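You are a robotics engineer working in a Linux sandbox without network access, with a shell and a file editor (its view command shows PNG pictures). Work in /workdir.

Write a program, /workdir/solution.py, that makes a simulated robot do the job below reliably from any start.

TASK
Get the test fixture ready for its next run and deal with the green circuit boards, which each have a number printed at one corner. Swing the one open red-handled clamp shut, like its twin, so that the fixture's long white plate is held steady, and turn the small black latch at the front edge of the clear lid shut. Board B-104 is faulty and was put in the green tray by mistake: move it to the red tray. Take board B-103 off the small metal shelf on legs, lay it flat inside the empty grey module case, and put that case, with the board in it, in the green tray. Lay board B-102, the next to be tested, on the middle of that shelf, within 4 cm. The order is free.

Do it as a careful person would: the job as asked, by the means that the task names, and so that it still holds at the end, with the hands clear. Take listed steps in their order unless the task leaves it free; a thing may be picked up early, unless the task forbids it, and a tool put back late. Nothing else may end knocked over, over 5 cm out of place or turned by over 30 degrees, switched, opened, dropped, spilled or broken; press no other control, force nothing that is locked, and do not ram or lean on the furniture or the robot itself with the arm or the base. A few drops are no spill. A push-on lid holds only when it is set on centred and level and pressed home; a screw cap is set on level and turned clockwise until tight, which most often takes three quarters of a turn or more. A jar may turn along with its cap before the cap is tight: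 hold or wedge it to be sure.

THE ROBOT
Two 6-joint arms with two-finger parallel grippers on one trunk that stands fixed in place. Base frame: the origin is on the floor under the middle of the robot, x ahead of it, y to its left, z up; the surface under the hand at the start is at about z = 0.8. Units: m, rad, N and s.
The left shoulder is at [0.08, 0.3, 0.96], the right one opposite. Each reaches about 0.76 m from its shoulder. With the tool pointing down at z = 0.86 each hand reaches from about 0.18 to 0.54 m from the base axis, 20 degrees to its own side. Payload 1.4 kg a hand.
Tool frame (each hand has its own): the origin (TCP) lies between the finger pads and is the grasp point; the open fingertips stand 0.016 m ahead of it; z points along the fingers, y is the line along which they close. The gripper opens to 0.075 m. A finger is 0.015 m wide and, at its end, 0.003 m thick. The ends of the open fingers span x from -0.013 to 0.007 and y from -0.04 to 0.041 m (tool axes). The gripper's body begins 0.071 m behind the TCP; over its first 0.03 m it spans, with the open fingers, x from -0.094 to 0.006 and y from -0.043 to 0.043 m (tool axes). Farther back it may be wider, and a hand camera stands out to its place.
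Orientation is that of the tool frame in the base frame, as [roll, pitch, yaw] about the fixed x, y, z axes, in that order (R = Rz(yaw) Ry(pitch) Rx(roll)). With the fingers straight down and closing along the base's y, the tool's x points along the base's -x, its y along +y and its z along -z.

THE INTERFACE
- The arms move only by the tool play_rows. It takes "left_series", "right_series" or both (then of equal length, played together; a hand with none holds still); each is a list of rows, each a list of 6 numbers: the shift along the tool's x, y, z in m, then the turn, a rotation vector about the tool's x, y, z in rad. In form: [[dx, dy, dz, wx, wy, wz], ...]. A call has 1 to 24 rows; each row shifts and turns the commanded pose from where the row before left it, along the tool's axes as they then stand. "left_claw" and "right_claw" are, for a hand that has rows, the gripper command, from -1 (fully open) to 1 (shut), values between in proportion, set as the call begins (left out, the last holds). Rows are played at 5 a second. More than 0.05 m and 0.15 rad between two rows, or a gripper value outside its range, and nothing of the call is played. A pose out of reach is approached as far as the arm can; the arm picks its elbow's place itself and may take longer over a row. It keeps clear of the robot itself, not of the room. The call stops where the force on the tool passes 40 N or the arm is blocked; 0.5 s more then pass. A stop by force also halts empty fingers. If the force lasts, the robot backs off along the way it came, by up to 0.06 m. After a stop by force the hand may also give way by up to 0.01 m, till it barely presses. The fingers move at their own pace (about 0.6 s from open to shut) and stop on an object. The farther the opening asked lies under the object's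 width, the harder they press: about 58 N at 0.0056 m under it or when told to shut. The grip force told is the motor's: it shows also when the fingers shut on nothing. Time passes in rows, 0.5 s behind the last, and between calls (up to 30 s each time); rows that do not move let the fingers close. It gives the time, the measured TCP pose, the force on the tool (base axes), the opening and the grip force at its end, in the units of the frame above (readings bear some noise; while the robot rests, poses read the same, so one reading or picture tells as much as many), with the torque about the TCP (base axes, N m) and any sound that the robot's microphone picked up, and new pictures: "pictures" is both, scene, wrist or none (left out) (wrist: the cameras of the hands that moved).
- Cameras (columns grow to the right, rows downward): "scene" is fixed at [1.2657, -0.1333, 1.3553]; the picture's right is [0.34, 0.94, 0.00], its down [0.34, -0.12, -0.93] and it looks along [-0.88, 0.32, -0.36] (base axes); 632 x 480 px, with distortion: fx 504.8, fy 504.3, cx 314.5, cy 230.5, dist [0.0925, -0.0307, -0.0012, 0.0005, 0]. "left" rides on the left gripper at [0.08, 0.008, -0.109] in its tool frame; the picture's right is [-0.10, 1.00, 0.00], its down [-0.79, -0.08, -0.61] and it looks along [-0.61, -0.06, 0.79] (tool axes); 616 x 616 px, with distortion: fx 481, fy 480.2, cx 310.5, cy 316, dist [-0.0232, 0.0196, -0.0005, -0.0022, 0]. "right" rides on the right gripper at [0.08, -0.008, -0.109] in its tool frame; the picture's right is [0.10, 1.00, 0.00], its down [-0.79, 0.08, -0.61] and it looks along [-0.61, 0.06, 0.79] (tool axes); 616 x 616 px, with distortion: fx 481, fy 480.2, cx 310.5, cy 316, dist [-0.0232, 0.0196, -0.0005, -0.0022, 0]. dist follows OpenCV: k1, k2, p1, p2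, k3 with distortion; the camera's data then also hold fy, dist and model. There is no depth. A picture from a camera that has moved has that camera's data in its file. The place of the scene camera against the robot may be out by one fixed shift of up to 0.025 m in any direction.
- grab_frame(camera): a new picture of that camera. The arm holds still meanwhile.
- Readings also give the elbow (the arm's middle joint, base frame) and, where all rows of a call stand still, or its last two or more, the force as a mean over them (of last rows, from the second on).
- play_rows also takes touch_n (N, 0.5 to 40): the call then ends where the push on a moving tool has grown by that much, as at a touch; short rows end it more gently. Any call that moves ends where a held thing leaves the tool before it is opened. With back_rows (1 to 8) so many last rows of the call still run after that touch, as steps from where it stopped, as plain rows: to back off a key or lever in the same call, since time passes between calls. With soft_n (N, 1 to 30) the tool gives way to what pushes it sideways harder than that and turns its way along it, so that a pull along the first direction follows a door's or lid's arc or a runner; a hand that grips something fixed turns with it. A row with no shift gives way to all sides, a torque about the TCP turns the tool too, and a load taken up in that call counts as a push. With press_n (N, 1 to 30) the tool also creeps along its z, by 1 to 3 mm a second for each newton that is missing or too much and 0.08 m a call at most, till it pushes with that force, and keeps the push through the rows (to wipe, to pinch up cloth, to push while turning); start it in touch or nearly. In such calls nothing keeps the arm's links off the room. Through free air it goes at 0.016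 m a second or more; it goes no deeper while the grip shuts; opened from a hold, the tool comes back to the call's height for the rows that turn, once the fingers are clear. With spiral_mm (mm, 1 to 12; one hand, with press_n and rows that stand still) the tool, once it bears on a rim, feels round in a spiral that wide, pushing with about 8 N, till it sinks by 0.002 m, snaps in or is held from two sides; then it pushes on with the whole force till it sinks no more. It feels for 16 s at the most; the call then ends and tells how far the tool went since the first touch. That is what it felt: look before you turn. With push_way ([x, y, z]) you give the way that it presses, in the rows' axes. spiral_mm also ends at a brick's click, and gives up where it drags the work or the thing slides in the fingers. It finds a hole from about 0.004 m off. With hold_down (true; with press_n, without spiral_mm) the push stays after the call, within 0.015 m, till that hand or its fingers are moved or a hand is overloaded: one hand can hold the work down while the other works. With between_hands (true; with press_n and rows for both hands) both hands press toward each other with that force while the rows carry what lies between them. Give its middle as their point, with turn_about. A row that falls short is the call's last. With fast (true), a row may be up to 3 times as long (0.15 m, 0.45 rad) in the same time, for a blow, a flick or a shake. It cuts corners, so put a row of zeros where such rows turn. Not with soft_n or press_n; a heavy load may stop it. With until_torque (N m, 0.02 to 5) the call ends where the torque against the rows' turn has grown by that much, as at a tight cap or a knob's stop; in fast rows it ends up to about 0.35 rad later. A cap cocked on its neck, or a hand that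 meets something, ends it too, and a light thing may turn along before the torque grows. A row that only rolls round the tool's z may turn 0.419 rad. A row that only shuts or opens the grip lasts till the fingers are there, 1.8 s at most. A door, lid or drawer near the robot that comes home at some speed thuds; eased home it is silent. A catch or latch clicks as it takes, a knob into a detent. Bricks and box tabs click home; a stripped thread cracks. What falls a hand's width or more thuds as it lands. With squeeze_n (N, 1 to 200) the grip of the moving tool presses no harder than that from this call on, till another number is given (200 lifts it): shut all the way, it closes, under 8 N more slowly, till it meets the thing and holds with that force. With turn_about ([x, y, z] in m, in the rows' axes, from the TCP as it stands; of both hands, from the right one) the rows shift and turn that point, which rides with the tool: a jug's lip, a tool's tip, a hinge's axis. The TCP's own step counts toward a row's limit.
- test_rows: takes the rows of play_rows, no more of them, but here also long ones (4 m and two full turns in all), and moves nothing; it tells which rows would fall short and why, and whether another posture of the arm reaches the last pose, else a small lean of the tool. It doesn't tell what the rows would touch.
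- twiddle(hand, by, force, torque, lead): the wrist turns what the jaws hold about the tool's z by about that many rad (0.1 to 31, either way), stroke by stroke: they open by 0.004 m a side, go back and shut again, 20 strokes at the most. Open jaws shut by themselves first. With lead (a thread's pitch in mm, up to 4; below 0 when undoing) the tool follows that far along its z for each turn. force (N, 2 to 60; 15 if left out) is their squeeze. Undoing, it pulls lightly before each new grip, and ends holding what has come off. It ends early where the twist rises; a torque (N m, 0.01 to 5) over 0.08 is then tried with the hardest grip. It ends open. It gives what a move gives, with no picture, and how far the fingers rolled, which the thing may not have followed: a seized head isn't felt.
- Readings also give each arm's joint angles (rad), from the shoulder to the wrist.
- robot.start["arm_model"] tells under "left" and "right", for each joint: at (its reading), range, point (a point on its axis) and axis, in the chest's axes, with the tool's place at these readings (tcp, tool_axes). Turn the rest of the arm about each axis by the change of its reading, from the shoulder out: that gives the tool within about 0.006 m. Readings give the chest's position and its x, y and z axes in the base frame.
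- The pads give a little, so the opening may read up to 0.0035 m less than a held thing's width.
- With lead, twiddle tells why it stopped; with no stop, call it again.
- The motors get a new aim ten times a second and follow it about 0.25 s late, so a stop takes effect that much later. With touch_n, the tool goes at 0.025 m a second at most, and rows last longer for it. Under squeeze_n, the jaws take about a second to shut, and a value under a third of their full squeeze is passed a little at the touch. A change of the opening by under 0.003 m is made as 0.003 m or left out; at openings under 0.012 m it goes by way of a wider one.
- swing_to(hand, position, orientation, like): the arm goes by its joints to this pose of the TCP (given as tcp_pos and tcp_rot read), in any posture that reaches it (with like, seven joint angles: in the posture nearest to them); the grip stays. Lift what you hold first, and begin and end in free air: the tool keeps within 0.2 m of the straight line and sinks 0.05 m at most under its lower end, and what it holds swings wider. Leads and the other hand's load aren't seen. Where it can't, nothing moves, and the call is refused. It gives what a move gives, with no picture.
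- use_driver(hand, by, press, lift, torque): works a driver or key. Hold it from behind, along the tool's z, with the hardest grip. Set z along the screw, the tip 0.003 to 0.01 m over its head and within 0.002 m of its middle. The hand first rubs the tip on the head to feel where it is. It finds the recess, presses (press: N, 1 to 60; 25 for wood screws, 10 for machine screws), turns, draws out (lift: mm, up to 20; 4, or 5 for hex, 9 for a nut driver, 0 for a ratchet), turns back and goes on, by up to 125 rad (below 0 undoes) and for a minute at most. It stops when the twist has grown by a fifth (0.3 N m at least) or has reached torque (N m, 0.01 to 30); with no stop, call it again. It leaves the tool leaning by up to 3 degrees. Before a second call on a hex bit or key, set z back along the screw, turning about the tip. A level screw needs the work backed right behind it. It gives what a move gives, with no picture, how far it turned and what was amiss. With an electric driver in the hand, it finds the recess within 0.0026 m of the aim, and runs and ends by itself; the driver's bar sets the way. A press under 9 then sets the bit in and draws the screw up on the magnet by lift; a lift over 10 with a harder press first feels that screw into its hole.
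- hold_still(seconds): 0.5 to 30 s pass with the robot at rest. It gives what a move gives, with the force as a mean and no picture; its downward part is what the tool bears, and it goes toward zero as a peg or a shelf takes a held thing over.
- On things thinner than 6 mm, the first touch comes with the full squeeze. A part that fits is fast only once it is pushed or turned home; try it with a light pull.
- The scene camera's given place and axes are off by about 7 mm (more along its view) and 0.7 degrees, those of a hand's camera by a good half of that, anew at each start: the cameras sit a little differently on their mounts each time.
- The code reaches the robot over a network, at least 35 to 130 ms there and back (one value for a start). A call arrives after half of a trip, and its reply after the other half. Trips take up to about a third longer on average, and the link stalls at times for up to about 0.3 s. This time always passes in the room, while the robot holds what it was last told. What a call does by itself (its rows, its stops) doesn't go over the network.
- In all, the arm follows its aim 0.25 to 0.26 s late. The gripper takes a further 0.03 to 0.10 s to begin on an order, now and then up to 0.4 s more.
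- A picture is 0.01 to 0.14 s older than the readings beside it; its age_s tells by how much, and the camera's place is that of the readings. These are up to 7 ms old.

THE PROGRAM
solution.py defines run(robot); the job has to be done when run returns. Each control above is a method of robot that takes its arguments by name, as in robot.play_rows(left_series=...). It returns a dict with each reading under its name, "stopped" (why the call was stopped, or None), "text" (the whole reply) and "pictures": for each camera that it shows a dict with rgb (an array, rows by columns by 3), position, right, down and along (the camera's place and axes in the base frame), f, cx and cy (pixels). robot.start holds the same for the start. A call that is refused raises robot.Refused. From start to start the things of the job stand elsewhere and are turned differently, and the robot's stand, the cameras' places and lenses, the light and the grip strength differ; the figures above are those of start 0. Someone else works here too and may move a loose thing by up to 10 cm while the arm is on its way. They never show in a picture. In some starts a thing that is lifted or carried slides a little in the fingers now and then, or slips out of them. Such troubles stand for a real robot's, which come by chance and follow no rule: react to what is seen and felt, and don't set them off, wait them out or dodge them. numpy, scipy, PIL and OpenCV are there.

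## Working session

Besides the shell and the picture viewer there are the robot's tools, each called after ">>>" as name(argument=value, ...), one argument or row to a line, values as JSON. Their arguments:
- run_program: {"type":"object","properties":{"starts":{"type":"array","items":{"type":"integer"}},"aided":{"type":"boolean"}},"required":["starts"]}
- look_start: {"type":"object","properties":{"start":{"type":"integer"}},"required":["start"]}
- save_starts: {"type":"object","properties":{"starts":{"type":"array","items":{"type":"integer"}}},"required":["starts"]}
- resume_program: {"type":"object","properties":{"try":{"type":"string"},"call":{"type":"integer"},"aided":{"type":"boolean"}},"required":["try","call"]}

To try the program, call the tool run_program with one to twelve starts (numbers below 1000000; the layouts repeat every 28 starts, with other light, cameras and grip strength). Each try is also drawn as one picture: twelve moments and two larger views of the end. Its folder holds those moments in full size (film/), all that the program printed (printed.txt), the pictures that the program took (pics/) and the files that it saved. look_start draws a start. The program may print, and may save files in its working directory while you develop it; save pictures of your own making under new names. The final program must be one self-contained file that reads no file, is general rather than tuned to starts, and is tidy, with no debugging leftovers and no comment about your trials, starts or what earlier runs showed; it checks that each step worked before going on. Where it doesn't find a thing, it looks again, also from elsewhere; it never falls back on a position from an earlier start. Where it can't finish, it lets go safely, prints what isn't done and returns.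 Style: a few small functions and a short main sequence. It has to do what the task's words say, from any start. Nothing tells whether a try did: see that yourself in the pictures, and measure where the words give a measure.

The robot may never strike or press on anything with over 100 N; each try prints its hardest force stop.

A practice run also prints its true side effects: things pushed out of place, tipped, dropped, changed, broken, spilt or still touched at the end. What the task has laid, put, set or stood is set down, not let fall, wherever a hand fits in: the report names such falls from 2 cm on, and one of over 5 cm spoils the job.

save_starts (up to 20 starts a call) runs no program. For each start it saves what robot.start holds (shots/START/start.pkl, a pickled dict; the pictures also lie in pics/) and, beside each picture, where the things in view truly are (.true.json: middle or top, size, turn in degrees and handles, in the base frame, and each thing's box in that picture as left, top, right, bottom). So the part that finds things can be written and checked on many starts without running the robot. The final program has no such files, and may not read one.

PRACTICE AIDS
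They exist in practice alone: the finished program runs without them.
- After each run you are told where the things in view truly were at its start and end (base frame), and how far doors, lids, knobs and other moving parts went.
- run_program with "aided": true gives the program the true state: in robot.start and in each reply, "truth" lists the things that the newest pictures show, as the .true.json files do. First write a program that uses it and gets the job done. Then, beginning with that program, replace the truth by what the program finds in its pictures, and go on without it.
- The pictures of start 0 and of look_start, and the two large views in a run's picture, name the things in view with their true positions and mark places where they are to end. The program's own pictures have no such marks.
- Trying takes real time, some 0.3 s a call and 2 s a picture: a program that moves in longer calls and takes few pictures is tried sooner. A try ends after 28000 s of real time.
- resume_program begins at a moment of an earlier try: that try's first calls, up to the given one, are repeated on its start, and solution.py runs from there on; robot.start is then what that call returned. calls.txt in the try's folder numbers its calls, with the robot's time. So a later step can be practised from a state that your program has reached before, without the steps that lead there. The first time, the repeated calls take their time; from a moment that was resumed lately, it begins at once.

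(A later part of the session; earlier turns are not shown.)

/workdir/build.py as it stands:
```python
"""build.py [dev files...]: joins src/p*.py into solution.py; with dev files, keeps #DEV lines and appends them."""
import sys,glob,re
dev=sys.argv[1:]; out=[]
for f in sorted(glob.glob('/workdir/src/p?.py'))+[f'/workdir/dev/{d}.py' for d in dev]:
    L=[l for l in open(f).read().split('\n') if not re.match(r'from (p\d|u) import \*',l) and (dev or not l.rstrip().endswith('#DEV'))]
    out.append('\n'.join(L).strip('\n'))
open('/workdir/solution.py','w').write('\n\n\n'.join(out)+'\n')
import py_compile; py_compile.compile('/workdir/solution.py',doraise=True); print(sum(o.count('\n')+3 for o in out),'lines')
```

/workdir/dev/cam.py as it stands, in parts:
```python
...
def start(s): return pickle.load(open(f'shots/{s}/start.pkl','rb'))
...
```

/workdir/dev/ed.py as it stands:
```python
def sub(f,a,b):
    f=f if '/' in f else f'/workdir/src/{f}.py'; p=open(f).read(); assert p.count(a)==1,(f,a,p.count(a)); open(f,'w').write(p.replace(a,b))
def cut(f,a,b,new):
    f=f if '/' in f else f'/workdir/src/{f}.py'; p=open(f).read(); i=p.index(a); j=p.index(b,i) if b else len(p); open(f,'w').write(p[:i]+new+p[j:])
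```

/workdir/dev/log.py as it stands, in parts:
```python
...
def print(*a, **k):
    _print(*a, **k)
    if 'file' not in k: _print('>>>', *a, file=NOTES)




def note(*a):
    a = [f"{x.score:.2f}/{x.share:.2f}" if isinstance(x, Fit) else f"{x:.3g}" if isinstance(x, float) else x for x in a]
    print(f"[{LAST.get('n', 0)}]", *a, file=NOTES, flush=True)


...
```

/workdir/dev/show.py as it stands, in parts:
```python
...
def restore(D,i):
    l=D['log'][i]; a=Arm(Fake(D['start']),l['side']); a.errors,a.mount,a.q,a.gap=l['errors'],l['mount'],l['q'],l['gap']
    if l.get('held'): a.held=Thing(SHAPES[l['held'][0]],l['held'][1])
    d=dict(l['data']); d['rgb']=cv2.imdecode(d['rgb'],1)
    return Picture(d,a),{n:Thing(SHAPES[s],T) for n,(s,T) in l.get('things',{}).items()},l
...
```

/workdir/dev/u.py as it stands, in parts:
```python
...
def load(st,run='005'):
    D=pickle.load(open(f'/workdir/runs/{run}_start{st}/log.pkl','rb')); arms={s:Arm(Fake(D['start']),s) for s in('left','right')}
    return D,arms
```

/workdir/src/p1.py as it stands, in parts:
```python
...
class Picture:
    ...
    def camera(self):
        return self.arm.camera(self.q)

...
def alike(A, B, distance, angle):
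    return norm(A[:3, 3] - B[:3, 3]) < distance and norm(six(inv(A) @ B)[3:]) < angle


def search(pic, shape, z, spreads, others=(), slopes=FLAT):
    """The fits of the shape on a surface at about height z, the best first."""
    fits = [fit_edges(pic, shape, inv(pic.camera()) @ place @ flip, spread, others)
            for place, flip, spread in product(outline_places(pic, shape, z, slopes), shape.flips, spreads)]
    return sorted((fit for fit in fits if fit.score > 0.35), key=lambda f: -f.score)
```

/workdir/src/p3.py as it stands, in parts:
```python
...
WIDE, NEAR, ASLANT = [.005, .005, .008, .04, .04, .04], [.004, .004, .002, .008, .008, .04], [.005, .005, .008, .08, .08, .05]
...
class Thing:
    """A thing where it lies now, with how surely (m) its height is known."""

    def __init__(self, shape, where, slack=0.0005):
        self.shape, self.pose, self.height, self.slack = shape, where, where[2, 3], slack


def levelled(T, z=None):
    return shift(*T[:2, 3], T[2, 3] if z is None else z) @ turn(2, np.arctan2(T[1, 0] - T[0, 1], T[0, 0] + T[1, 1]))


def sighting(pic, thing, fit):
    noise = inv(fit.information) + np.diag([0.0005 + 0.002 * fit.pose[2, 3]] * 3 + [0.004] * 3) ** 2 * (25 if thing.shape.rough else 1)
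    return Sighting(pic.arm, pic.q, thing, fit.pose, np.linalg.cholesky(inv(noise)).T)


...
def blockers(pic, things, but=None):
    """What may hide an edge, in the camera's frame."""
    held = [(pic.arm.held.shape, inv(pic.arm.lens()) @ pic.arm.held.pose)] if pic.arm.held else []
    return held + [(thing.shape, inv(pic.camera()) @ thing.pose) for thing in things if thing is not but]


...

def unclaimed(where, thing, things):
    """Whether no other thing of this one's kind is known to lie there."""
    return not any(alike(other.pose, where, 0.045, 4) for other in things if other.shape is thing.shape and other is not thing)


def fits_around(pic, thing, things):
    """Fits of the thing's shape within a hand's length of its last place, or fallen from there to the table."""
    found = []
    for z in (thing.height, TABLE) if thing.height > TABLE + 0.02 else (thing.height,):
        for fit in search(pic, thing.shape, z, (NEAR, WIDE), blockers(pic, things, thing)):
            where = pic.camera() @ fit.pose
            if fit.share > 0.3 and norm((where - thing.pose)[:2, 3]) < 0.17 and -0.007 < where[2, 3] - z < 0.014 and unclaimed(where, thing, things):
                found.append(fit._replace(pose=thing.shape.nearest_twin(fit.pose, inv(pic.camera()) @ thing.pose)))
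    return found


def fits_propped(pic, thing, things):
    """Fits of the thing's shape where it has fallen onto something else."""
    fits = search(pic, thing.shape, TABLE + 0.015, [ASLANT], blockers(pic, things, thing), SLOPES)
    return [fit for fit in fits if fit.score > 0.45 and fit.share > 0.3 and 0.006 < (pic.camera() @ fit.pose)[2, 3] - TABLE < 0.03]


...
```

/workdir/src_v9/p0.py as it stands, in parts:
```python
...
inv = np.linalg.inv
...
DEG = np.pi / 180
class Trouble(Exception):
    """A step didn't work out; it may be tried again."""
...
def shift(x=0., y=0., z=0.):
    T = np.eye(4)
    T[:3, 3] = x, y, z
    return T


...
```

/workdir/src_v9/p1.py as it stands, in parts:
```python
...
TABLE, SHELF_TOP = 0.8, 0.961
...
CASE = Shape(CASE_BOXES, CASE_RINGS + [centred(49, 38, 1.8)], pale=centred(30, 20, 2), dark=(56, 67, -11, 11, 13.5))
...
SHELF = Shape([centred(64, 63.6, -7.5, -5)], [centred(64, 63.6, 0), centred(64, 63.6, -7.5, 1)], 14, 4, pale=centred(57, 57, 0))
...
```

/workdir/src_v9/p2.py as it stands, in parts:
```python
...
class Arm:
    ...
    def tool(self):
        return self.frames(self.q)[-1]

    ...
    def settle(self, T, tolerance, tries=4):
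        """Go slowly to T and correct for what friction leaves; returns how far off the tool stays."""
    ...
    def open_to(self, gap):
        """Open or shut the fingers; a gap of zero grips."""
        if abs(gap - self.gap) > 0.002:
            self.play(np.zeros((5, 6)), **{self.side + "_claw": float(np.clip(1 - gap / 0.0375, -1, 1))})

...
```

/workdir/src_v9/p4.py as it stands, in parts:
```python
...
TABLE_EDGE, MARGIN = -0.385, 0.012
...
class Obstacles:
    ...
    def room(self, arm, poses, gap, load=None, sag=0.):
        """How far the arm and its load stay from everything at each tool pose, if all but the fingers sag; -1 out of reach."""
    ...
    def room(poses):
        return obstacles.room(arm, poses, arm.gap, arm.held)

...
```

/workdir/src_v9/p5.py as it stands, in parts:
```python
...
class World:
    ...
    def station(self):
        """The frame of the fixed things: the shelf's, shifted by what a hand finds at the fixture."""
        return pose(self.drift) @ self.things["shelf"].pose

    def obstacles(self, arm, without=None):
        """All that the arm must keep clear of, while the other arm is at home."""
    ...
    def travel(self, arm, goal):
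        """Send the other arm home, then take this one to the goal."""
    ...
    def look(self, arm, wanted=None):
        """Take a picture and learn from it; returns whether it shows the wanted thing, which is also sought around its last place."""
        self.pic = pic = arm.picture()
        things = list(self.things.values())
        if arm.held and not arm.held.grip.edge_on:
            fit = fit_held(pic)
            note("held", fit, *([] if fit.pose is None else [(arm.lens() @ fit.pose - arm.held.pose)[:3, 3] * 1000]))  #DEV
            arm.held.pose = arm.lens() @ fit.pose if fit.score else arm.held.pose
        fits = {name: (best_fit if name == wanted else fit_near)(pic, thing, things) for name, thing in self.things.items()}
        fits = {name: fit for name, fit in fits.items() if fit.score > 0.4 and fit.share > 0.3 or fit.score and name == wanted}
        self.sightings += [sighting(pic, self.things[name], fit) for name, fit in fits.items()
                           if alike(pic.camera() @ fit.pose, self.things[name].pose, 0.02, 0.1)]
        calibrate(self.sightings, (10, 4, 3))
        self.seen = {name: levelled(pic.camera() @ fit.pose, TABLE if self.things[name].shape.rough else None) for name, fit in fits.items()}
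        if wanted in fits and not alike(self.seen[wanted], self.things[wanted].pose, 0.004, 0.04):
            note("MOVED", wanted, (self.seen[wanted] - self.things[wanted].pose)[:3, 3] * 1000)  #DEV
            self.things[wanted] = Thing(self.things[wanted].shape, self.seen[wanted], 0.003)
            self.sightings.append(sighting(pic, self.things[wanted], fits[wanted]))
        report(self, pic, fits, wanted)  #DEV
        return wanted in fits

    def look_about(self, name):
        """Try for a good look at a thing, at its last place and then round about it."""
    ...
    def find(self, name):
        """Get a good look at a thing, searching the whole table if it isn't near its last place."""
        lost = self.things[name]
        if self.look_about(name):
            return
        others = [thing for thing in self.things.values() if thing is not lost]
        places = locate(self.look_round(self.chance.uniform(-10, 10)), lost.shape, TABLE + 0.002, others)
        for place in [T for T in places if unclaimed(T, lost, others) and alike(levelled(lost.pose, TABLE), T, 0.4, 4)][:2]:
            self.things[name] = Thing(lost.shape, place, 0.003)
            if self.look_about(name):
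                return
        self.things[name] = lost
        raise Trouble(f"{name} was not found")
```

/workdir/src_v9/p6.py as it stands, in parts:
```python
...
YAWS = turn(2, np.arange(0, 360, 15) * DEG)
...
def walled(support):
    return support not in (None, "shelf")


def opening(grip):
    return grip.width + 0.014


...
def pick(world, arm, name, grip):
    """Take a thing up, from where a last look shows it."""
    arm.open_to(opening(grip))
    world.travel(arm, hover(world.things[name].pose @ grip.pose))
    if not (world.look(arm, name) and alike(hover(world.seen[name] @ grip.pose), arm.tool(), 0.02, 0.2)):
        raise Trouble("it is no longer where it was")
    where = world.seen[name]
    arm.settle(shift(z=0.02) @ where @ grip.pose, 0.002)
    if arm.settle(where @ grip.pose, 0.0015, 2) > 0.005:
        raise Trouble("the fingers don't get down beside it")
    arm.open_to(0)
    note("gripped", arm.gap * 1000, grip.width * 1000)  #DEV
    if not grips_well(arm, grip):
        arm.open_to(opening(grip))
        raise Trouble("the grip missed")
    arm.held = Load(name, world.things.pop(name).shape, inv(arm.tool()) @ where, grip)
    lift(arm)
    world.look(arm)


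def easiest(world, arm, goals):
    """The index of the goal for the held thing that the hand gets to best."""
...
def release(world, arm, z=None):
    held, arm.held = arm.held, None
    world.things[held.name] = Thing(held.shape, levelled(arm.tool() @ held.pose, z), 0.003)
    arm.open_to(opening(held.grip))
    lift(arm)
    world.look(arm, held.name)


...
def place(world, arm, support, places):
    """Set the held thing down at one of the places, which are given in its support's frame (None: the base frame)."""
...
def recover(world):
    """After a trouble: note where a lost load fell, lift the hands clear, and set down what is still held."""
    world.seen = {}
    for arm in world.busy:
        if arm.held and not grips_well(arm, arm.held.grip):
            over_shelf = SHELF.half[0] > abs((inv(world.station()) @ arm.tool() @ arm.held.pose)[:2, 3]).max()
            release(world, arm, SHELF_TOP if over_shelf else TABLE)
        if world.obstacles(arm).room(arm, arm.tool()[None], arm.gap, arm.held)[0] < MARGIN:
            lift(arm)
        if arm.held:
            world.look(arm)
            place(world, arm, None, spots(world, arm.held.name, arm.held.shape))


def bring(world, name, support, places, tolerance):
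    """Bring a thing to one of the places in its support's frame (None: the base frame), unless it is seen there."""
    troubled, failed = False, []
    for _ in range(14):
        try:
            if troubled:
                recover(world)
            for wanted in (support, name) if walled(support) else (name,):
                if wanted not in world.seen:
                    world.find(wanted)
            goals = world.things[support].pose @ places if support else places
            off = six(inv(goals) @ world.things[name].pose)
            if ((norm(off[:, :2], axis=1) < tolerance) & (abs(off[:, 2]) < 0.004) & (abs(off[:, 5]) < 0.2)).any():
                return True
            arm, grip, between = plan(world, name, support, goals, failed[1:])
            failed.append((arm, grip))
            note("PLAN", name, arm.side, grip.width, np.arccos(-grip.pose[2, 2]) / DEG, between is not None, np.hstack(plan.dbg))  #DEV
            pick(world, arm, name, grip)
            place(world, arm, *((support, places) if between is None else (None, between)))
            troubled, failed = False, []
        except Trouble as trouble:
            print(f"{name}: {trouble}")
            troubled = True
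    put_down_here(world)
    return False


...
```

```bash
cd /workdir && PYTHONPATH=dev python3 - <<'E'
from ed import sub
sub('p3', '''    """A thing where it lies now, with how surely (m) its height is known."""

    def __init__(self, shape, where, slack=0.0005):
        self.shape, self.pose, self.height, self.slack = shape, where, where[2, 3], slack
''', '''    """A thing where it lies now, with how surely (m) its height is known, and whether it is propped up on something."""

    def __init__(self, shape, where, slack=0.0005):
        self.shape, self.pose, self.height = shape, where, where[2, 3]
        self.propped = tilted(where) or 0.01 < self.height - TABLE < 0.04
        self.slack = 0.03 if self.propped else slack


def tilted(T):
    return T[2, 2] < 0.995
''')
sub('p3', '''def sighting(pic, thing, fit):''', '''def resting(shape, T):
    """The pose T made level, unless it is clearly tilted; a tray is always flat on the table."""
    return levelled(T, TABLE) if shape.rough else T if tilted(T) else levelled(T)


def sighting(pic, thing, fit):''')
sub('p3', '''def unclaimed(where, thing, things):''','''def unclaimed(where, thing, things, within=0.045):''')
sub('p3', '''alike(other.pose, where, 0.045, 4) for other in things if other.shape''','''alike(other.pose, where, within, 4) for other in things if other.shape''')
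sub('p3', '''if thing.height > TABLE + 0.02 else (thing.height,):''','''if thing.height > TABLE + 0.007 else (thing.height,):''')
sub('p3', '''    fits = search(pic, thing.shape, TABLE + 0.015, [ASLANT], blockers(pic, things, thing), SLOPES)
    return [fit for fit in fits if fit.score > 0.45 and fit.share > 0.3 and 0.006 < (pic.camera() @ fit.pose)[2, 3] - TABLE < 0.03]
''','''    found = []
    for fit in search(pic, thing.shape, TABLE + 0.015, [ASLANT], blockers(pic, things, thing), SLOPES):
        where = pic.camera() @ fit.pose
        if fit.score > 0.5 and fit.share > 0.3 and Thing(thing.shape, where).propped and unclaimed(where, thing, things, 0.015):
            found.append(fit)
    return found
''')
sub('p5', '''{name: levelled(pic.camera() @ fit.pose, TABLE if self.things[name].shape.rough else None) for name, fit in fits.items()}''',
 '''{name: resting(self.things[name].shape, pic.camera() @ fit.pose) for name, fit in fits.items()}''')
sub('p5', '''        """Get a good look at a thing, searching the whole table if it isn't near its last place."""
        lost = self.things[name]
        if self.look_about(name):''','''        """Get a look at a thing that the last picture doesn't show, searching the whole table if it isn't near its last place."""
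        lost = self.things[name]
        if name in self.seen or self.look_about(name):''')
sub('p6', '''            for wanted in (support, name) if walled(support) else (name,):
                if wanted not in world.seen:
                    world.find(wanted)
''','''            if walled(support) and not world.things[name].propped:
                world.find(support)
            world.find(name)
''')
sub('p6', '''    arm.settle(shift(z=0.02) @ where @ grip.pose, 0.002)''','''    arm.settle(where @ shift(z=0.02) @ grip.pose, 0.002)''')
sub('p6', '''            over_shelf = SHELF.half[0] > abs((inv(world.station()) @ arm.tool() @ arm.held.pose)[:2, 3]).max()
            release(world, arm, SHELF_TOP if over_shelf else TABLE)
''','''            name, over_shelf = arm.held.name, SHELF.half[0] > abs((inv(world.station()) @ arm.tool() @ arm.held.pose)[:2, 3]).max()
            release(world, arm, SHELF_TOP if over_shelf else TABLE)
            return world.find(name)
''')
sub('p6','''    """After a trouble: note where a lost load fell, lift the hands clear, and set down what is still held."""''','''    """After a trouble: see where a lost load fell, or lift the hands clear and set down what is still held."""''')
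E
./py dev/tilt.py | tail -1; sed -n 1,200p dev/mock.py
```

```text
58 of 70
"""mock.py seed0 troubles layouts... : runs solution.py (log build not needed) on a kinematic stand-in with truth-based 'vision'"""
import os,sys,json,pickle,time,io,traceback,subprocess,re,glob,numpy as np
from multiprocessing import Pool
np.set_printoptions(precision=1,suppress=True,linewidth=200)
SRC='\n'.join(l for f in sorted(glob.glob('/workdir/src/p?.py')) for l in open(f).read().split('\n') if not re.match(r'from p\d import',l))
START=pickle.load(open('/workdir/runs/005_start4/log.pkl','rb'))['start']
def job(a):
    st,seed,rate=a; G={}; out=[]; notes=[]; rng=np.random.default_rng(seed*100+st)
    exec(compile(SRC,'all','exec'),G); globals().update({k:v for k,v in G.items() if not k.startswith('__')}); cv2.setNumThreads(1)
    G.update(note=lambda *a:notes.append(a),report=lambda *a:0,trace=lambda *a:0,lever_truth=lambda *a:'',print=lambda *a:out.append(' '.join(map(str,a))),LAST={'reply':{'left_wrist_force':np.zeros(3),'right_wrist_force':np.zeros(3)}})
    P={}
    for c in('scene','left','right'):
        for t in json.load(open(f'/workdir/shots/{st}/pics/000_{c}.true.json'))['things']:
            n=t['name']
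            if n=='grey module case': P['case']=pose(t['centre'][:2]+[.8],[0,0,(t['yaw']+90)*DEG])@shift(-.0085)
            if n in('pass tray','reject tray'): P['green tray' if n[0]=='p' else 'red tray']=pose(t['centre'][:2]+[.8],[0,0,(t['yaw']+90)*DEG])
            if n=='pick-off shelf': P['shelf']=shift(*t['top'])@shift(y=-.011)
            if n=='circuit board' and (t['foot_top_z'][0]>.9 or t['centre'][0]<.5): z=t['foot_top_z'][0]; P['B-103' if z>.9 else 'B-104' if z>.802 else 'B-102']=pose(t['centre'][:2]+[z],[0,0,t['yaw']*DEG])
    g=P.setdefault('green tray',pose((.4,-.03,.8),(0,0,np.pi))); P.setdefault('B-104',pose((*g[:2,3],.8034),(0,0,np.pi/2))); P.setdefault('shelf',shift(g[0,3]+.19,g[1,3]+.245,.961)); P.setdefault('B-103',P['shelf']@pose((.02,0,0),(0,0,st))); P.setdefault('red tray',pose((g[0,3]-.065,g[1,3]+.435,.8),(0,0,st)))
    if len(P)<7: return st,'missing '+str(set(P))
    S={'case':CASE,'green tray':GREEN_TRAY,'red tray':RED_TRAY,'shelf':SHELF,'B-102':BOARD,'B-103':BOARD,'B-104':BOARD}; ang={n:d.open for n,d in LEVERS.items()}
    def move(n,T):
        D=T@inv(P[n])
        for m in [m for m in P if m!=n and n not in('B-102','B-103','B-104','shelf') and S[m] in(BOARD,CASE) and norm(P[m][:3,3]-P[n][:3,3])<(.012 if n=='case' else .04)]: P[m]=D@P[m]
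        P[n]=T
    def drop(n):
        T=P[n]; z=max([.8]+[z for m,z,r in(('shelf',.961,.06),('red tray',.8034,.05),('green tray',.8034,.05),('case',P['case'][2,3]+.0018,.004)) if m!=n and norm((P[m]-T)[:2,3])<r and T[2,3]>z-.01])
        if T[2,3]-z>.004: out.append(f'(fall {n} {T[2,3]-z:.3f} at {(T-P["shelf"])[:2,3]*1000})')
        if T[0,3]<P['shelf'][0,3]-.345: out.append('(EDGE)')
        move(n,levelled(T,z))
    class R:
        start=START; Refused=KeyError; calls=0; held={}; events=0
        def __init__(s): s.a={k:Arm(s,k) for k in('left','right')}; s.cmd={k:a.tool() for k,a in s.a.items()}; s.gap={k:.075 for k in s.a}; s.m={k:a.q for k,a in s.a.items()}; s.n={k:Arm(s,k) for k in s.a}; [setattr(a,'errors',rng.normal(0,1,18)*ERRORS*float(os.environ.get('ERR',.7))) for a in s.a.values()]
        def play_rows(s,touch_n=None,**k):
            side='left' if 'left_series' in k else 'right'; a=s.a[side]; s.calls+=1; stopped=None; text=''; rows=np.array(k[side+'_series'])
            assert len(rows)<=24 and norm(rows[:,:3],axis=1).max()<=.05 and norm(rows[:,3:],axis=1).max()<=.15
            if side+'_claw' in k:
                gap=(1-k[side+'_claw'])*.0375
                if gap>0 and side in s.held: drop(s.held.pop(side)[0])
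                for n in P if gap==0 else ():
                    for gr in grips(S[n]) if S[n] in(BOARD,CASE) else ():
                        if alike(P[n]@gr.pose,a.tool(),.007,.08): gap=gr.width-.001; s.held[side]=(n,Load(n,S[n],inv(a.tool())@P[n],gr).pose)
                s.gap[side]=gap
            for r in rows:
                s.cmd[side]=s.cmd[side]@pose(r[:3],r[3:]); q=s.n[side].solve(s.cmd[side])[0]; b=BACKLASH+FRICTION+FRICTION_PER_M*norm(s.cmd[side][:2,3]-a.base[:2])
                s.m[side]=np.clip(s.m[side],q-b+BACKLASH,q+b-BACKLASH); a.q=np.clip(a.q,s.m[side]-BACKLASH,s.m[side]+BACKLASH)
                if side in s.held:
                    n,H=s.held[side]; move(n,a.tool()@H)
                    if rng.random()<rate*.004 and s.events<3: s.events+=1; out.append(f'(slip {n})'); s.held.pop(side); drop(n); s.gap[side]=0; stopped='left the tool'; s.cmd[side]=s.n[side].frames(a.q)[-1]; break
            for n,d in LEVERS.items():
                x,y,z=apply(inv(P['shelf']@d.frame)@a.tool(),(0,0,.016))
                if s.gap[side]==0 and abs(z)<.02 and .01<np.hypot(x,y)<.1 and x>-.02 and ang[n]>0:
                    ang[n]=np.clip(np.arctan2(y-.005,x),0,ang[n]); text='click' if ang[n]==0 else ''
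            if rng.random()<rate*.012 and s.events<3:
                n=rng.choice([n for n in P if n!='shelf' and n not in[h[0] for h in s.held.values()] and P[n][2,3]<.801 and norm((P[n]-a.tool())[:3,3])>.05]); T=shift(*rng.uniform(-.07,.07,2),0)@P[n]@turn(2,rng.normal(0,.2))
                ob=Obstacles([(P[m],np.c_[S[m].boxes.min((0,2)),S[m].boxes.max((0,2))]) for m in P if norm((P[m]-P[n])[:3,3])>.04]+[(P['shelf'],np.divide(STATION,1000))])
                if ob.distance(apply(T,S[n].ends[:,0])).min()>.01 and T[0,3]>P['shelf'][0,3]-.36: move(n,T); s.events+=1; out.append(f'(moved {n})')
            q=s.m[side]*a.sign+a.zero; return {side+'_joint angles':np.insert(q,2,0),side+'_finger_gap':s.gap[side],'stopped':stopped,'text':text}
        def grab_frame(s,camera): s.calls+=1; return {'pictures':{camera:dict(START['pictures'][camera],rgb=np.full((616,616,3),128,np.uint8))}}
    r=R(); init=Picture.__init__
    def pinit(s,d,arm): init(s,d,arm); a=r.a[arm.side]; s.true={n:inv(a.camera(a.q))@T for n,T in P.items()}
    def fit(pic,shape,guess,spread,others=(),colours=True):
        for n,T in pic.true.items():
            T=shape.nearest_twin(T,guess)
            if (S[n] is shape or S[n] is CASE and shape is FULL_CASE) and alike(T,guess,.012,.12):
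                sh=edges_in_view(pic,shape,T,list(others)+[(S[m],U) for m,U in pic.true.items() if m!=n and not(n=='case' and m=='B-103')]).mean()
                if sh>shape.least and T[2,3]<(.45 if shape is BOARD else .7) and rng.random()>.03*rate: return Fit(.7,T@pose(rng.normal(0,.0002,3)),np.diag([1e7]*3+[1e4]*3),sh)
        return NO_FIT
    def match(s,pic,slack): return .6,ang[s.name],(pic.true['shelf']@s.design.frame-inv(pic.camera())@s.frame)[:3,3]
    cob=G['calibrate_on_boards']
    def cob2(pics): s=cob(pics); out.append('L%dR%d'%(sum(x.arm.side=='left' for x in s),sum(x.arm.side=='right' for x in s))); return s
    G['calibrate_on_boards']=cob2
    Picture.__init__=pinit; Lever.match=match; Arm.find_fingertips=lambda *a:0
    G.update(fit_edges=fit,outline_places=lambda pic,shape,z:[pic.camera()@T for n,T in pic.true.items() if (S[n] is shape or S[n] is CASE and shape is FULL_CASE) and abs((pic.camera()@T)[2,3]-z)<.035 and 0<T[2,3]<.6])
    t0=time.time()
    if os.environ.get('NOLEV'): G['shut']=lambda w,n: ang.update({n:0}) or True
    try: run(r)
    except Exception: out.append(''.join(traceback.format_exc().split('\n')[-5:])+' @ '+SRC.split('\n')[[f for f in traceback.extract_tb(sys.exc_info()[2]) if f.filename=='all'][-1].lineno-1])
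    ok=[norm((P[a]-P[b])[:3,3])<d for a,b,d in(('B-104','red tray',.04),('B-103','case',.004),('case','green tray',.035),('B-102','shelf',.03))]+[v==0 for v in ang.values()]
    plans=' '.join(f"{n[1][-3:]}:{n[2][0]}{n[3]*1000:.0f}/{n[4]:.0f}{'R' if n[5] else ''}" for n in notes if n[0]=='PLAN')
    plans+=' sv%d'%sum(n[0]=='shelf view' and len(n)>1 for n in notes)
    plans+=' ease %.1f'%next((n[1] for n in notes if n[0]=='case ease'),0)
    return st,('OK' if all(ok) else f'FAIL {np.int8(ok)}'),r.calls,f'{time.time()-t0:.0f}s',plans,'|'.join(dict.fromkeys(out))[:400]
if __name__=='__main__':
    L=[int(x) for x in sys.argv[3:]] or range(28)
    for res in Pool(2,maxtasksperchild=1).imap(job,[(st,int(sys.argv[1]),float(sys.argv[2])) for st in L]): print(*res,flush=True)
```

```bash
cd /workdir && cat > dev/drop2.py <<'E'
_place, FALLEN = place, set()
def place(world, arm, support, places):
    """Practice only: once per thing, let it fall on the rim of another."""
    name = arm.held.name
    if name in FALLEN or arm.held.shape is CASE: return _place(world, arm, support, places)
    rng = np.random.default_rng(int(abs(arm.robot.start['left_tcp_pos'][0]) * 1e4) + len(FALLEN) + SEED)
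    for _ in range(60):
        onto = str(rng.choice([n for n, t in world.things.items() if t.height < TABLE + 0.002 and (name != 'case' or n == 'green tray')]))
        base = world.things[onto]; half = base.shape.half; side = rng.integers(2); p = np.zeros(2)
        p[side] = rng.choice([-1, 1]) * (half[side] + rng.choice([-1, 1]) * rng.uniform(0.005, 0.035)); p[1 - side] = rng.uniform(-1, 1) * half[1 - side]
        goals = levelled(base.pose, TABLE + 0.04) @ shift(*p) @ YAWS[rng.permutation(24)[:8]]
        if goals[0, 0, 3] < world.station()[0, 3] + TABLE_EDGE + 0.07: continue
        try:
            goal = goals[easiest(world, arm, goals)] @ inv(arm.held.pose)
            if world.obstacles(arm).room(arm, goal[None], arm.gap, arm.held)[0] < MARGIN: continue
            world.travel(arm, goal)
        except Trouble: continue
        FALLEN.add(name); note('FALL', name, onto, (arm.tool() @ arm.held.pose)[:3, 3] * 1000)
        arm.open_to(opening(arm.held.grip))
        arm.held.pose = inv(arm.tool()) @ shift(*rng.uniform(-0.04, 0.04, 2)) @ arm.tool() @ arm.held.pose
        raise Trouble(f'(test fall on {onto})')
    _place(world, arm, support, places)
SEED = 0
def shut(world, name): return True
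E
python3 build.py log drop2
```

```text
1512 lines
```

>>> run_program(
  starts=[4,6,11,13,18],
  aided=true,
)

```text
start 4: the program ran to its end; ended at 424 s after 225 calls; force stops 0; side effects: none; picture: runs/051_start4/film.png
truly, at the start (base frame, m): console-side clamp lever middle [0.78, 0.391, 0.932], turned to 58.0 degrees (shut 0.0, open 58.0); lid latch middle [0.677, -0.066, 0.936], turned to 90.0 degrees (shut 0.0, open 90.0); circuit board middle [0.4, -0.03, 0.813], turned 90.0 degrees; red tray top [0.339, 0.386, 0.803], turned -81.0 degrees; circuit board middle [0.619, 0.189, 0.97], turned -99.0 degrees; grey module case middle [0.404, 0.174, 0.807], turned -89.0 degrees; green tray top [0.4, -0.03, 0.803], turned 90.0 degrees; circuit board middle [0.242, 0.151, 0.809], turned 51.0 degrees; pick-off shelf top [0.59, 0.226, 0.961], turned 90.0 degrees; reject tray middle [0.339, 0.386, 0.811], turned -81.0 degrees; grey case cover middle [0.55, -0.285, 0.806], turned 94.0 degrees; electronics module middle [0.562, 0.385, 0.81], turned 93.0 degrees; module cover middle [0.57, 0.385, 0.818], turned 93.0 degrees; programming plug middle [0.5, 0.495, 0.847], turned 90.0 degrees; programming lead middle [0.622, 0.423, 0.813]; flash button middle [0.502, 0.548, 0.835], slid to -0.0 (shut 0.0, open 0.004)
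truly, at the end (base frame, m): console-side clamp lever middle [0.78, 0.391, 0.932], turned to 58.0 degrees (shut 0.0, open 58.0); lid latch middle [0.677, -0.066, 0.936], turned to 90.0 degrees (shut 0.0, open 90.0); circuit board middle [0.393, -0.031, 0.815], turned 149.0 degrees; grey module case middle [0.402, -0.036, 0.811], turned -121.0 degrees; green tray top [0.399, -0.033, 0.803], turned 90.0 degrees; circuit board middle [0.593, 0.214, 0.97], turned 165.0 degrees; pick-off shelf top [0.59, 0.226, 0.961], turned 90.0 degrees; reject tray middle [0.339, 0.386, 0.811], turned -81.0 degrees; programming plug middle [0.5, 0.495, 0.847], turned 90.0 degrees; flash button middle [0.502, 0.548, 0.835], slid to -0.0 (shut 0.0, open 0.004); emergency stop button middle [0.51, 0.635, 0.886], slid to 0.0 (shut 0.0, open 0.008); module cover middle [0.57, 0.385, 0.818], turned 93.0 degrees; electronics module middle [0.562, 0.385, 0.81], turned 93.0 degrees; grey case cover middle [0.55, -0.285, 0.806], turned 94.0 degrees; board tray middle [0.57, -0.545, 0.811], turned 90.0 degrees; module cover middle [0.32, 0.8, 0.818], turned 90.0 degrees
truly, parts that move: console-side clamp lever turns from 0 (shut) to 58 (open) degrees: 58 at the start, 58 to 58 on the way, 58 at the end; lid latch turns from 0 (shut) to 90 (open) degrees: 90 at the start, 90 to 90 on the way, 90 at the end; flash button slides from 0 (shut) to 4 (open) mm: -0 at the start, -0 to -0 on the way, -0 at the end; emergency stop button slides from 0 (shut) to 8 (open) mm: 0 at the start, 0 to 0 on the way, 0 at the end; console-side clamp arm turns from 0 (shut) to 90 (open) degrees: 88 at the start, 88 to 88 on the way, 88 at the end; reset button slides from 0 (shut) to 4 (open) mm: -0 at the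 start, -0 to -0 on the way, -0 at the end; sprung pressure fingers slides from 0 (shut) to 3 (open) mm: 1.4 at the start, 1.4 to 1.4 on the way, 1.4 at the end; acrylic fixture lid turns from 0 (shut) to 72 (open) degrees: -0 at the start, -0 to -0 on the way, -0 at the end
B-104: (test fall on red tray)
B-103: (test fall on red tray)
case: (test fall on green tray)
B-102: (test fall on green tray)
All done.

start 6: the program ran to its end; ended at 429 s after 226 calls; force stops 0; side effects: none; picture: runs/051_start6/film.png
truly, at the start (base frame, m): console-side clamp lever middle [0.78, 0.291, 0.932], turned to 58.0 degrees (shut 0.0, open 58.0); lid latch middle [0.677, -0.166, 0.936], turned to 90.0 degrees (shut 0.0, open 90.0); circuit board middle [0.4, -0.13, 0.813], turned 90.0 degrees; red tray top [0.347, 0.268, 0.803], turned -170.0 degrees; circuit board middle [0.605, 0.116, 0.97], turned 156.0 degrees; grey module case middle [0.439, 0.092, 0.807], turned -4.0 degrees; green tray top [0.4, -0.13, 0.803], turned 90.0 degrees; circuit board middle [0.31, 0.034, 0.809], turned 130.0 degrees; pick-off shelf top [0.59, 0.126, 0.961], turned 90.0 degrees; reject tray middle [0.347, 0.268, 0.811], turned -170.0 degrees; programming plug middle [0.5, 0.395, 0.847], turned 90.0 degrees; pass tray middle [0.4, -0.13, 0.811], turned 90.0 degrees; electronics module middle [0.562, 0.285, 0.81], turned 93.0 degrees; module cover middle [0.57, 0.285, 0.818], turned 93.0 degrees; grey case cover middle [0.55, -0.385, 0.806], turned 94.0 degrees; flash button middle [0.502, 0.448, 0.835], slid to -0.0 (shut 0.0, open 0.004)
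truly, at the end (base frame, m): console-side clamp lever middle [0.78, 0.291, 0.932], turned to 58.0 degrees (shut 0.0, open 58.0); lid latch middle [0.677, -0.166, 0.936], turned to 90.0 degrees (shut 0.0, open 90.0); circuit board middle [0.348, 0.268, 0.813], turned 55.0 degrees; red tray top [0.347, 0.268, 0.803], turned -170.0 degrees; circuit board middle [0.394, -0.134, 0.815], turned -150.0 degrees; grey module case middle [0.403, -0.131, 0.811], turned -60.0 degrees; green tray top [0.401, -0.131, 0.803], turned 89.0 degrees; circuit board middle [0.591, 0.114, 0.97], turned 75.0 degrees; pick-off shelf top [0.59, 0.126, 0.961], turned 90.0 degrees; reject tray middle [0.347, 0.268, 0.811], turned -170.0 degrees; programming plug middle [0.5, 0.395, 0.847], turned 90.0 degrees; flash button middle [0.502, 0.448, 0.835], slid to -0.0 (shut 0.0, open 0.004); emergency stop button middle [0.51, 0.535, 0.886], slid to 0.0 (shut 0.0, open 0.008); module cover middle [0.32, 0.7, 0.818], turned 90.0 degrees; electronics module middle [0.312, 0.7, 0.81], turned 90.0 degrees; reset button middle [0.505, 0.625, 0.867], slid to -0.0 (shut 0.0, open 0.004)
truly, parts that move: console-side clamp lever turns from 0 (shut) to 58 (open) degrees: 58 at the start, 58 to 58 on the way, 58 at the end; lid latch turns from 0 (shut) to 90 (open) degrees: 90 at the start, 90 to 90 on the way, 90 at the end; flash button slides from 0 (shut) to 4 (open) mm: -0 at the start, -0 to -0 on the way, -0 at the end; emergency stop button slides from 0 (shut) to 8 (open) mm: 0 at the start, 0 to 0 on the way, 0 at the end; reset button slides from 0 (shut) to 4 (open) mm: -0 at the start, -0 to -0 on the way, -0 at the end; sprung pressure fingers slides from 0 (shut) to 3 (open) mm: 1.4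 at the start, 1.4 to 1.4 on the way, 1.4 at the end; acrylic fixture lid turns from 0 (shut) to 72 (open) degrees: -0 at the start, -0 to -0 on the way, -0 at the end; console-side clamp arm turns from 0 (shut) to 90 (open) degrees: 88 at the start, 88 to 88 on the way, 88 at the end
B-104: (test fall on B-102)
B-103: (test fall on case)
case: (test fall on green tray)
B-102: (test fall on red tray)
All done.

start 11: the program ran to its end; ended at 576 s after 292 calls; force stops 0; side effects: none; picture: runs/051_start11/film.png
truly, at the start (base frame, m): console-side clamp lever middle [0.78, 0.191, 0.932], turned to 58.0 degrees (shut 0.0, open 58.0); lid latch middle [0.677, -0.266, 0.936], turned to 90.0 degrees (shut 0.0, open 90.0); circuit board middle [0.4, -0.23, 0.813], turned 90.0 degrees; red tray top [0.273, 0.122, 0.803], turned 100.0 degrees; circuit board middle [0.612, 0.02, 0.97], turned -132.0 degrees; grey module case middle [0.403, -0.064, 0.807], turned -66.0 degrees; green tray top [0.4, -0.23, 0.803], turned 90.0 degrees; circuit board middle [0.241, -0.05, 0.809], turned 130.0 degrees; pick-off shelf top [0.59, 0.026, 0.961], turned 90.0 degrees; pass tray middle [0.4, -0.23, 0.811], turned 90.0 degrees; programming plug middle [0.5, 0.295, 0.847], turned 90.0 degrees; flash button middle [0.502, 0.348, 0.835], slid to -0.0 (shut 0.0, open 0.004); emergency stop button middle [0.51, 0.435, 0.886], slid to 0.0 (shut 0.0, open 0.008); electronics module middle [0.562, 0.185, 0.81], turned 93.0 degrees; module cover middle [0.57, 0.185, 0.818], turned 93.0 degrees; reject tray middle [0.273, 0.122, 0.811], turned 100.0 degrees
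truly, at the end (base frame, m): console-side clamp lever middle [0.78, 0.191, 0.932], turned to 58.0 degrees (shut 0.0, open 58.0); lid latch middle [0.677, -0.266, 0.936], turned to 90.0 degrees (shut 0.0, open 90.0); circuit board middle [0.273, 0.12, 0.813], turned 175.0 degrees; red tray top [0.273, 0.122, 0.803], turned 100.0 degrees; circuit board middle [0.397, -0.233, 0.815], turned -150.0 degrees; grey module case middle [0.403, -0.228, 0.811], turned -60.0 degrees; green tray top [0.4, -0.23, 0.803], turned 90.0 degrees; circuit board middle [0.587, 0.014, 0.97], turned 120.0 degrees; pick-off shelf top [0.59, 0.026, 0.961], turned 90.0 degrees; module cover middle [0.32, 0.6, 0.818], turned 90.0 degrees; electronics module middle [0.312, 0.6, 0.81], turned 90.0 degrees; emergency stop button middle [0.51, 0.435, 0.886], slid to 0.0 (shut 0.0, open 0.008); pass tray middle [0.4, -0.23, 0.811], turned 90.0 degrees; reset button middle [0.505, 0.525, 0.867], slid to -0.0 (shut 0.0, open 0.004); flash button middle [0.502, 0.348, 0.835], slid to -0.0 (shut 0.0, open 0.004); programming plug middle [0.5, 0.295, 0.847], turned 90.0 degrees
truly, parts that move: console-side clamp lever turns from 0 (shut) to 58 (open) degrees: 58 at the start, 58 to 58 on the way, 58 at the end; lid latch turns from 0 (shut) to 90 (open) degrees: 90 at the start, 90 to 90 on the way, 90 at the end; flash button slides from 0 (shut) to 4 (open) mm: -0 at the start, -0 to -0 on the way, -0 at the end; emergency stop button slides from 0 (shut) to 8 (open) mm: 0 at the start, 0 to 0 on the way, 0 at the end; reset button slides from 0 (shut) to 4 (open) mm: -0 at the start, -0 to -0 on the way, -0 at the end; tester mode dial turns from 0 (shut) to 60 (open) degrees: 0 at the start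, 0 to 0 on the way, 0 at the end; start button slides from 0 (shut) to 4 (open) mm: -0 at the start, -0 to -0 on the way, -0 at the end; console-side clamp arm turns from 0 (shut) to 90 (open) degrees: 88 at the start, 88 to 88 on the way, 88 at the end
B-104: (test fall on red tray)
B-103: (test fall on case)
B-103: the grip missed
B-103: the grip missed
case: (test fall on green tray)
case: the fingers don't get down beside it
B-102: (test fall on green tray)
All done.

start 13: the program ran to its end; ended at 480 s after 257 calls; force stops 0; side effects: none; picture: runs/051_start13/film.png
truly, at the start (base frame, m): console-side clamp lever middle [0.78, 0.091, 0.932], turned to 58.0 degrees (shut 0.0, open 58.0); lid latch middle [0.677, -0.366, 0.936], turned to 90.0 degrees (shut 0.0, open 90.0); circuit board middle [0.4, -0.33, 0.813], turned 90.0 degrees; circuit board middle [0.608, -0.112, 0.97], turned 154.0 degrees; grey module case middle [0.447, -0.111, 0.807], turned 67.0 degrees; green tray top [0.4, -0.33, 0.803], turned 90.0 degrees; circuit board middle [0.251, -0.134, 0.809], turned -16.0 degrees; pick-off shelf top [0.59, -0.074, 0.961], turned 90.0 degrees; pass tray middle [0.4, -0.33, 0.811], turned 90.0 degrees; emergency stop button middle [0.51, 0.335, 0.886], slid to 0.0 (shut 0.0, open 0.008); flash button middle [0.502, 0.248, 0.835], slid to -0.0 (shut 0.0, open 0.004); programming plug middle [0.5, 0.195, 0.847], turned 90.0 degrees; reset button middle [0.505, 0.425, 0.867], slid to -0.0 (shut 0.0, open 0.004); start button middle [0.505, 0.465, 0.867], slid to -0.0 (shut 0.0, open 0.004); module cover middle [0.32, 0.5, 0.818], turned 90.0 degrees; electronics module middle [0.312, 0.5, 0.81], turned 90.0 degrees
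truly, at the end (base frame, m): console-side clamp lever middle [0.78, 0.091, 0.932], turned to 58.0 degrees (shut 0.0, open 58.0); lid latch middle [0.677, -0.366, 0.936], turned to 90.0 degrees (shut 0.0, open 90.0); circuit board middle [0.312, 0.084, 0.813], turned 137.0 degrees; circuit board middle [0.394, -0.336, 0.815], turned 31.0 degrees; grey module case middle [0.402, -0.33, 0.811], turned -60.0 degrees; green tray top [0.4, -0.33, 0.803], turned 90.0 degrees; circuit board middle [0.59, -0.089, 0.97], turned -75.0 degrees; pick-off shelf top [0.59, -0.074, 0.961], turned 90.0 degrees; module cover middle [0.32, 0.5, 0.818], turned 90.0 degrees; electronics module middle [0.312, 0.5, 0.81], turned 90.0 degrees; pass tray middle [0.4, -0.33, 0.811], turned 90.0 degrees; reset button middle [0.505, 0.425, 0.867], slid to -0.0 (shut 0.0, open 0.004); emergency stop button middle [0.51, 0.335, 0.886], slid to 0.0 (shut 0.0, open 0.008); start button middle [0.505, 0.465, 0.867], slid to -0.0 (shut 0.0, open 0.004); module cover middle [0.32, 0.65, 0.818], turned 90.0 degrees; electronics module middle [0.312, 0.65, 0.81], turned 90.0 degrees
truly, parts that move: console-side clamp lever turns from 0 (shut) to 58 (open) degrees: 58 at the start, 58 to 58 on the way, 58 at the end; lid latch turns from 0 (shut) to 90 (open) degrees: 90 at the start, 90 to 90 on the way, 90 at the end; emergency stop button slides from 0 (shut) to 8 (open) mm: 0 at the start, 0 to 0 on the way, 0 at the end; flash button slides from 0 (shut) to 4 (open) mm: -0 at the start, -0 to -0 on the way, -0 at the end; reset button slides from 0 (shut) to 4 (open) mm: -0 at the start, -0 to -0 on the way, -0 at the end; start button slides from 0 (shut) to 4 (open) mm: -0 at the start,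 -0 to -0 on the way, -0 at the end; tester mode dial turns from 0 (shut) to 60 (open) degrees: 0 at the start, 0 to 0 on the way, 0 at the end; console-side clamp arm turns from 0 (shut) to 90 (open) degrees: 88 at the start, 88 to 88 on the way, 88 at the end
B-104: (test fall on case)
B-103: (test fall on green tray)
case: (test fall on green tray)
B-102: (test fall on green tray)
All done.

start 18: the program ran to its end; ended at 483 s after 262 calls; force stops 0; side effects: none; picture: runs/051_start18/film.png
truly, at the start (base frame, m): console-side clamp lever middle [0.83, 0.241, 0.932], turned to 58.0 degrees (shut 0.0, open 58.0); lid latch middle [0.727, -0.216, 0.936], turned to 90.0 degrees (shut 0.0, open 90.0); circuit board middle [0.45, -0.18, 0.813], turned 90.0 degrees; red tray top [0.37, 0.294, 0.803], turned 139.0 degrees; circuit board middle [0.634, 0.064, 0.97], turned 51.0 degrees; grey module case middle [0.471, 0.033, 0.807], turned -140.0 degrees; green tray top [0.45, -0.18, 0.803], turned 90.0 degrees; circuit board middle [0.316, 0.025, 0.809], turned 70.0 degrees; pick-off shelf top [0.64, 0.076, 0.961], turned 90.0 degrees; reject tray middle [0.37, 0.294, 0.811], turned 139.0 degrees; pass tray middle [0.45, -0.18, 0.811], turned 90.0 degrees; programming plug middle [0.55, 0.345, 0.847], turned 90.0 degrees; electronics module middle [0.612, 0.235, 0.81], turned 93.0 degrees; module cover middle [0.62, 0.235, 0.818], turned 93.0 degrees; emergency stop button middle [0.56, 0.485, 0.886], slid to 0.0 (shut 0.0, open 0.008); grey case cover middle [0.6, -0.435, 0.806], turned 94.0 degrees
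truly, at the end (base frame, m): console-side clamp lever middle [0.83, 0.241, 0.932], turned to 58.0 degrees (shut 0.0, open 58.0); lid latch middle [0.727, -0.216, 0.936], turned to 90.0 degrees (shut 0.0, open 90.0); circuit board middle [0.37, 0.294, 0.813], turned 79.0 degrees; red tray top [0.37, 0.294, 0.803], turned 139.0 degrees; circuit board middle [0.445, -0.171, 0.815], turned -32.0 degrees; grey module case middle [0.451, -0.176, 0.811], turned -122.0 degrees; green tray top [0.454, -0.179, 0.803], turned 91.0 degrees; circuit board middle [0.64, 0.066, 0.97], turned 75.0 degrees; pick-off shelf top [0.64, 0.076, 0.961], turned 90.0 degrees; reject tray middle [0.37, 0.294, 0.811], turned 139.0 degrees; module cover middle [0.37, 0.65, 0.818], turned 90.0 degrees; electronics module middle [0.362, 0.65, 0.81], turned 90.0 degrees; emergency stop button middle [0.56, 0.485, 0.886], slid to 0.0 (shut 0.0, open 0.008); programming plug middle [0.55, 0.345, 0.847], turned 90.0 degrees; flash button middle [0.552, 0.398, 0.835], slid to -0.0 (shut 0.0, open 0.004); pass tray middle [0.454, -0.179, 0.811], turned 91.0 degrees
truly, parts that move: console-side clamp lever turns from 0 (shut) to 58 (open) degrees: 58 at the start, 58 to 58 on the way, 58 at the end; lid latch turns from 0 (shut) to 90 (open) degrees: 90 at the start, 90 to 90 on the way, 90 at the end; emergency stop button slides from 0 (shut) to 8 (open) mm: 0 at the start, 0 to 0 on the way, 0 at the end; reset button slides from 0 (shut) to 4 (open) mm: -0 at the start, -0 to -0 on the way, -0 at the end; flash button slides from 0 (shut) to 4 (open) mm: -0 at the start, -0 to -0 on the way, -0 at the end; start button slides from 0 (shut) to 4 (open) mm: -0 at the start, -0 to -0 on the way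, -0 at the end; sprung pressure fingers slides from 0 (shut) to 3 (open) mm: 1.4 at the start, 1.4 to 1.4 on the way, 1.4 at the end; acrylic fixture lid turns from 0 (shut) to 72 (open) degrees: -0 at the start, -0 to -0 on the way, -0 at the end
B-104: (test fall on red tray)
B-103: (test fall on B-102)
case: (test fall on green tray)
case: it is no longer where it was
B-102: (test fall on red tray)
All done.
```

```bash
cd /workdir && for s in 11 18; do echo == $s; grep -E "FALL|>>>|PLAN|gripped|look#[0-9]+ . (B-10|case)|settle" runs/051_start$s/notes.txt | awk '/FALL/{k=14} k>0{print; k--}' | sed -E 's/(green tray|red tray|shelf) [0-9.\/]+\[[^]]*\][-0-9.]+( \| )?//g; s/  */ /g' | cut -c1-190 | awk -v s=$s '(s==11 && /FALL B-103/)||(/FALL case/){p=1} /FALL B-102/{p=0} p'; done; grep -E "look#[0-9]+ . (B-104|red tray)" runs/051_start4/notes.txt | tail -2 | cut -c1-200
```

```text
== 11
[109] FALL B-103 case [478.2 -73.3 838.7]
>>> B-103: (test fall on case)
[112] look#40 l B-103 | 
[114] look#41 l B-103 | case 0.48/0.50[7.3 3.6 0.2]0.6 | B-103 0.63/0.52[6.1 3.3 0.5]0.2 tilt11
[114] PLAN B-103 right 0.0582 40 True [1.8 4.4 inf]
[119] look#42 r B-103 | B-103 0.76/0.52[7.2 4.7 1.2]0.6 tilt11
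[120] settle [-1.5 1.8 0.1] [-0.3 -0.2 0.2]
[121] settle [0. 1.8 0.1] [-0.2 -0.3 -0. ]
[122] settle [ 0.6 -1.1 -0.9] [0.2 0. 0. ]
[123] settle [ 0.4 -0.8 -0.9] [ 0.1 0. -0.1]
[124] gripped 61.3 58.2
>>> B-103: the grip missed
[128] look#43 r B-103 | case 0.53/0.32[9. 2. 1.]0.6 | B-103 0.71/0.59[8.8 3.6 0.7]-0.4 tilt11
[128] PLAN B-103 right 0.0582 40 True [3. 4.4 inf]
[207] FALL case green tray [ 401.2 -337. 842.5]
>>> case: (test fall on green tray)
[210] look#63 r case | case 0.79/0.61[10.9 3.2 -0. ]0.4 tilt17
[210] PLAN case right 0.026 20 False [0.8 0.7 0.7]
[213] look#64 r case | case 0.77/0.32[10.6 4.2 0.4]0.4 tilt17
[214] settle [-1.2 1.2 -3. ] [-0.3 0.3 0.1]
[215] settle [0.8 1.4 0.2] [-0.2 0.2 -0. ]
[216] settle [ 1.1 1.7 -1.3] [-0.3 0.4 -0.3]
[217] settle [ 0.4 0.8 -5.3] [0.2 0.1 0. ]
>>> case: the fingers don't get down beside it
[220] look#65 r case | case 0.56/0.75[10.6 3.8 -1. ]0.4 tilt17
[220] PLAN case right 0.0032 0 False [1. 0.9 0.9]
[223] look#66 r case | case 0.59/0.68[11. 3.8 0.3]0.4 tilt17
[224] settle [-1.2 1.2 -1.8] [0.6 0.3 0.3]
== 18
[179] FALL case green tray [ 514.7 -111.6 838.4]
>>> case: (test fall on green tray)
[182] look#57 r case | 
[184] look#58 r case | case 0.42/0.65[ 3.4 10.8 -23.3]-0.5
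[186] PLAN case right 0.0032 20 False [1.1 1. 1. ]
[188] look#60 r case | case 0.55/0.43[-4.3 3.2 -0.2]-0.4
>>> case: it is no longer where it was
[190] look#61 r case | case 0.55/0.72[-4.3 2.9 -0.2]-0.4
[190] PLAN case right 0.026 20 False [1.9 0.7 0.7]
[193] look#62 r case | case 0.71/0.32[-5.3 2.4 -0.5]-0.3
[194] settle [-1.1 -1.7 -5.8] [ 0.8 0.2 -0.5]
[195] settle [-0.7 -1.5 -3.4] [ 0.7 0.1 -0.1]
[196] settle [ 0.7 -0.9 -1.3] [ 0.1 -0.1 0. ]
[197] settle [ 0.4 -1.1 -0.4] [-0. -0.2 0.1]
[94] look#34 l B-104 | red tray 0.75/0.32[-1.1 -8.   0. ]-0.6 | B-104 0.69/0.53[-0.3 -6.8  2.1]-0.2
[186] look#61 l red tray | red tray 0.51/0.43[ 1.9 -4.6  0. ]-0.6 | B-104 0.55/0.63[ 1.7 -4.2 -1.1]-0.3
```

```bash
cd /workdir && cat > dev/t110.py <<'E'
from show import *
import p3
from multiprocessing import Pool
def job(run):
    cv2.setNumThreads(1)
    try: D=pickle.load(open(run+'/log.pkl','rb'))
    except Exception: return run,0,0,[]
    out=[];n=k=0
    for i,l in enumerate(D['log']):
        w=l.get('wanted')
        if not w or 'tray' in w or i>110: continue
        n+=1
        f=l['fits'].get(w)
        if f and f[0]>=.55: continue
        k+=1
        pic,things,l=restore(D,i)
        for p in p3.fits_propped(pic,things[w],list(things.values()))[:1]:
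            T=pic.camera()@p.pose
            out.append(f"#{i} {w} flat {f[0] if f else 0:.2f} propped {p.score:.2f}/{p.share:.2f} z {T[2,3]:.3f} tilt {np.arccos(min(1,T[2,2]))/DEG:.0f} off {np.round((T-things[w].pose)[:3,3]*1000)}")
    return run,n,k,out
runs=[r for r in sorted(glob.glob('/workdir/runs/03[5-9]*')) if glob.glob(r+'/log.pkl')]
for run,n,k,out in Pool(2).imap(job,runs): print(run[14:],n,k,*out,sep='\n   ' if out else ' ',flush=True)
E
timeout 570 ./py dev/t110.py
```

```text
035_start171 25 5
035_start176 29 10
035_start178 27 4
035_start181 23 8
035_start199 25 6
037_start207 23 2
037_start212 21 9
037_start214
   37
   10
   #66 case flat 0.49 propped 0.50/0.47 z 0.814 tilt 8 off [-12. -10.  14.]
037_start215 26 5
038_start234 59 6
038_start236 15 5
038_start237 19 7
038_start238 30 9
038_start241 21 3
038_start242 19 3
039_start253 29 11
039_start260 22 10
039_start262 19 4
039_start271
   20
   4
   #42 case flat 0.52 propped 0.53/0.31 z 0.821 tilt 2 off [ 8. -5. 21.]
   #48 case flat 0.52 propped 0.52/0.44 z 0.810 tilt 6 off [-6. -8. 10.]
039_start277 31 8
039_start278 21 5
```

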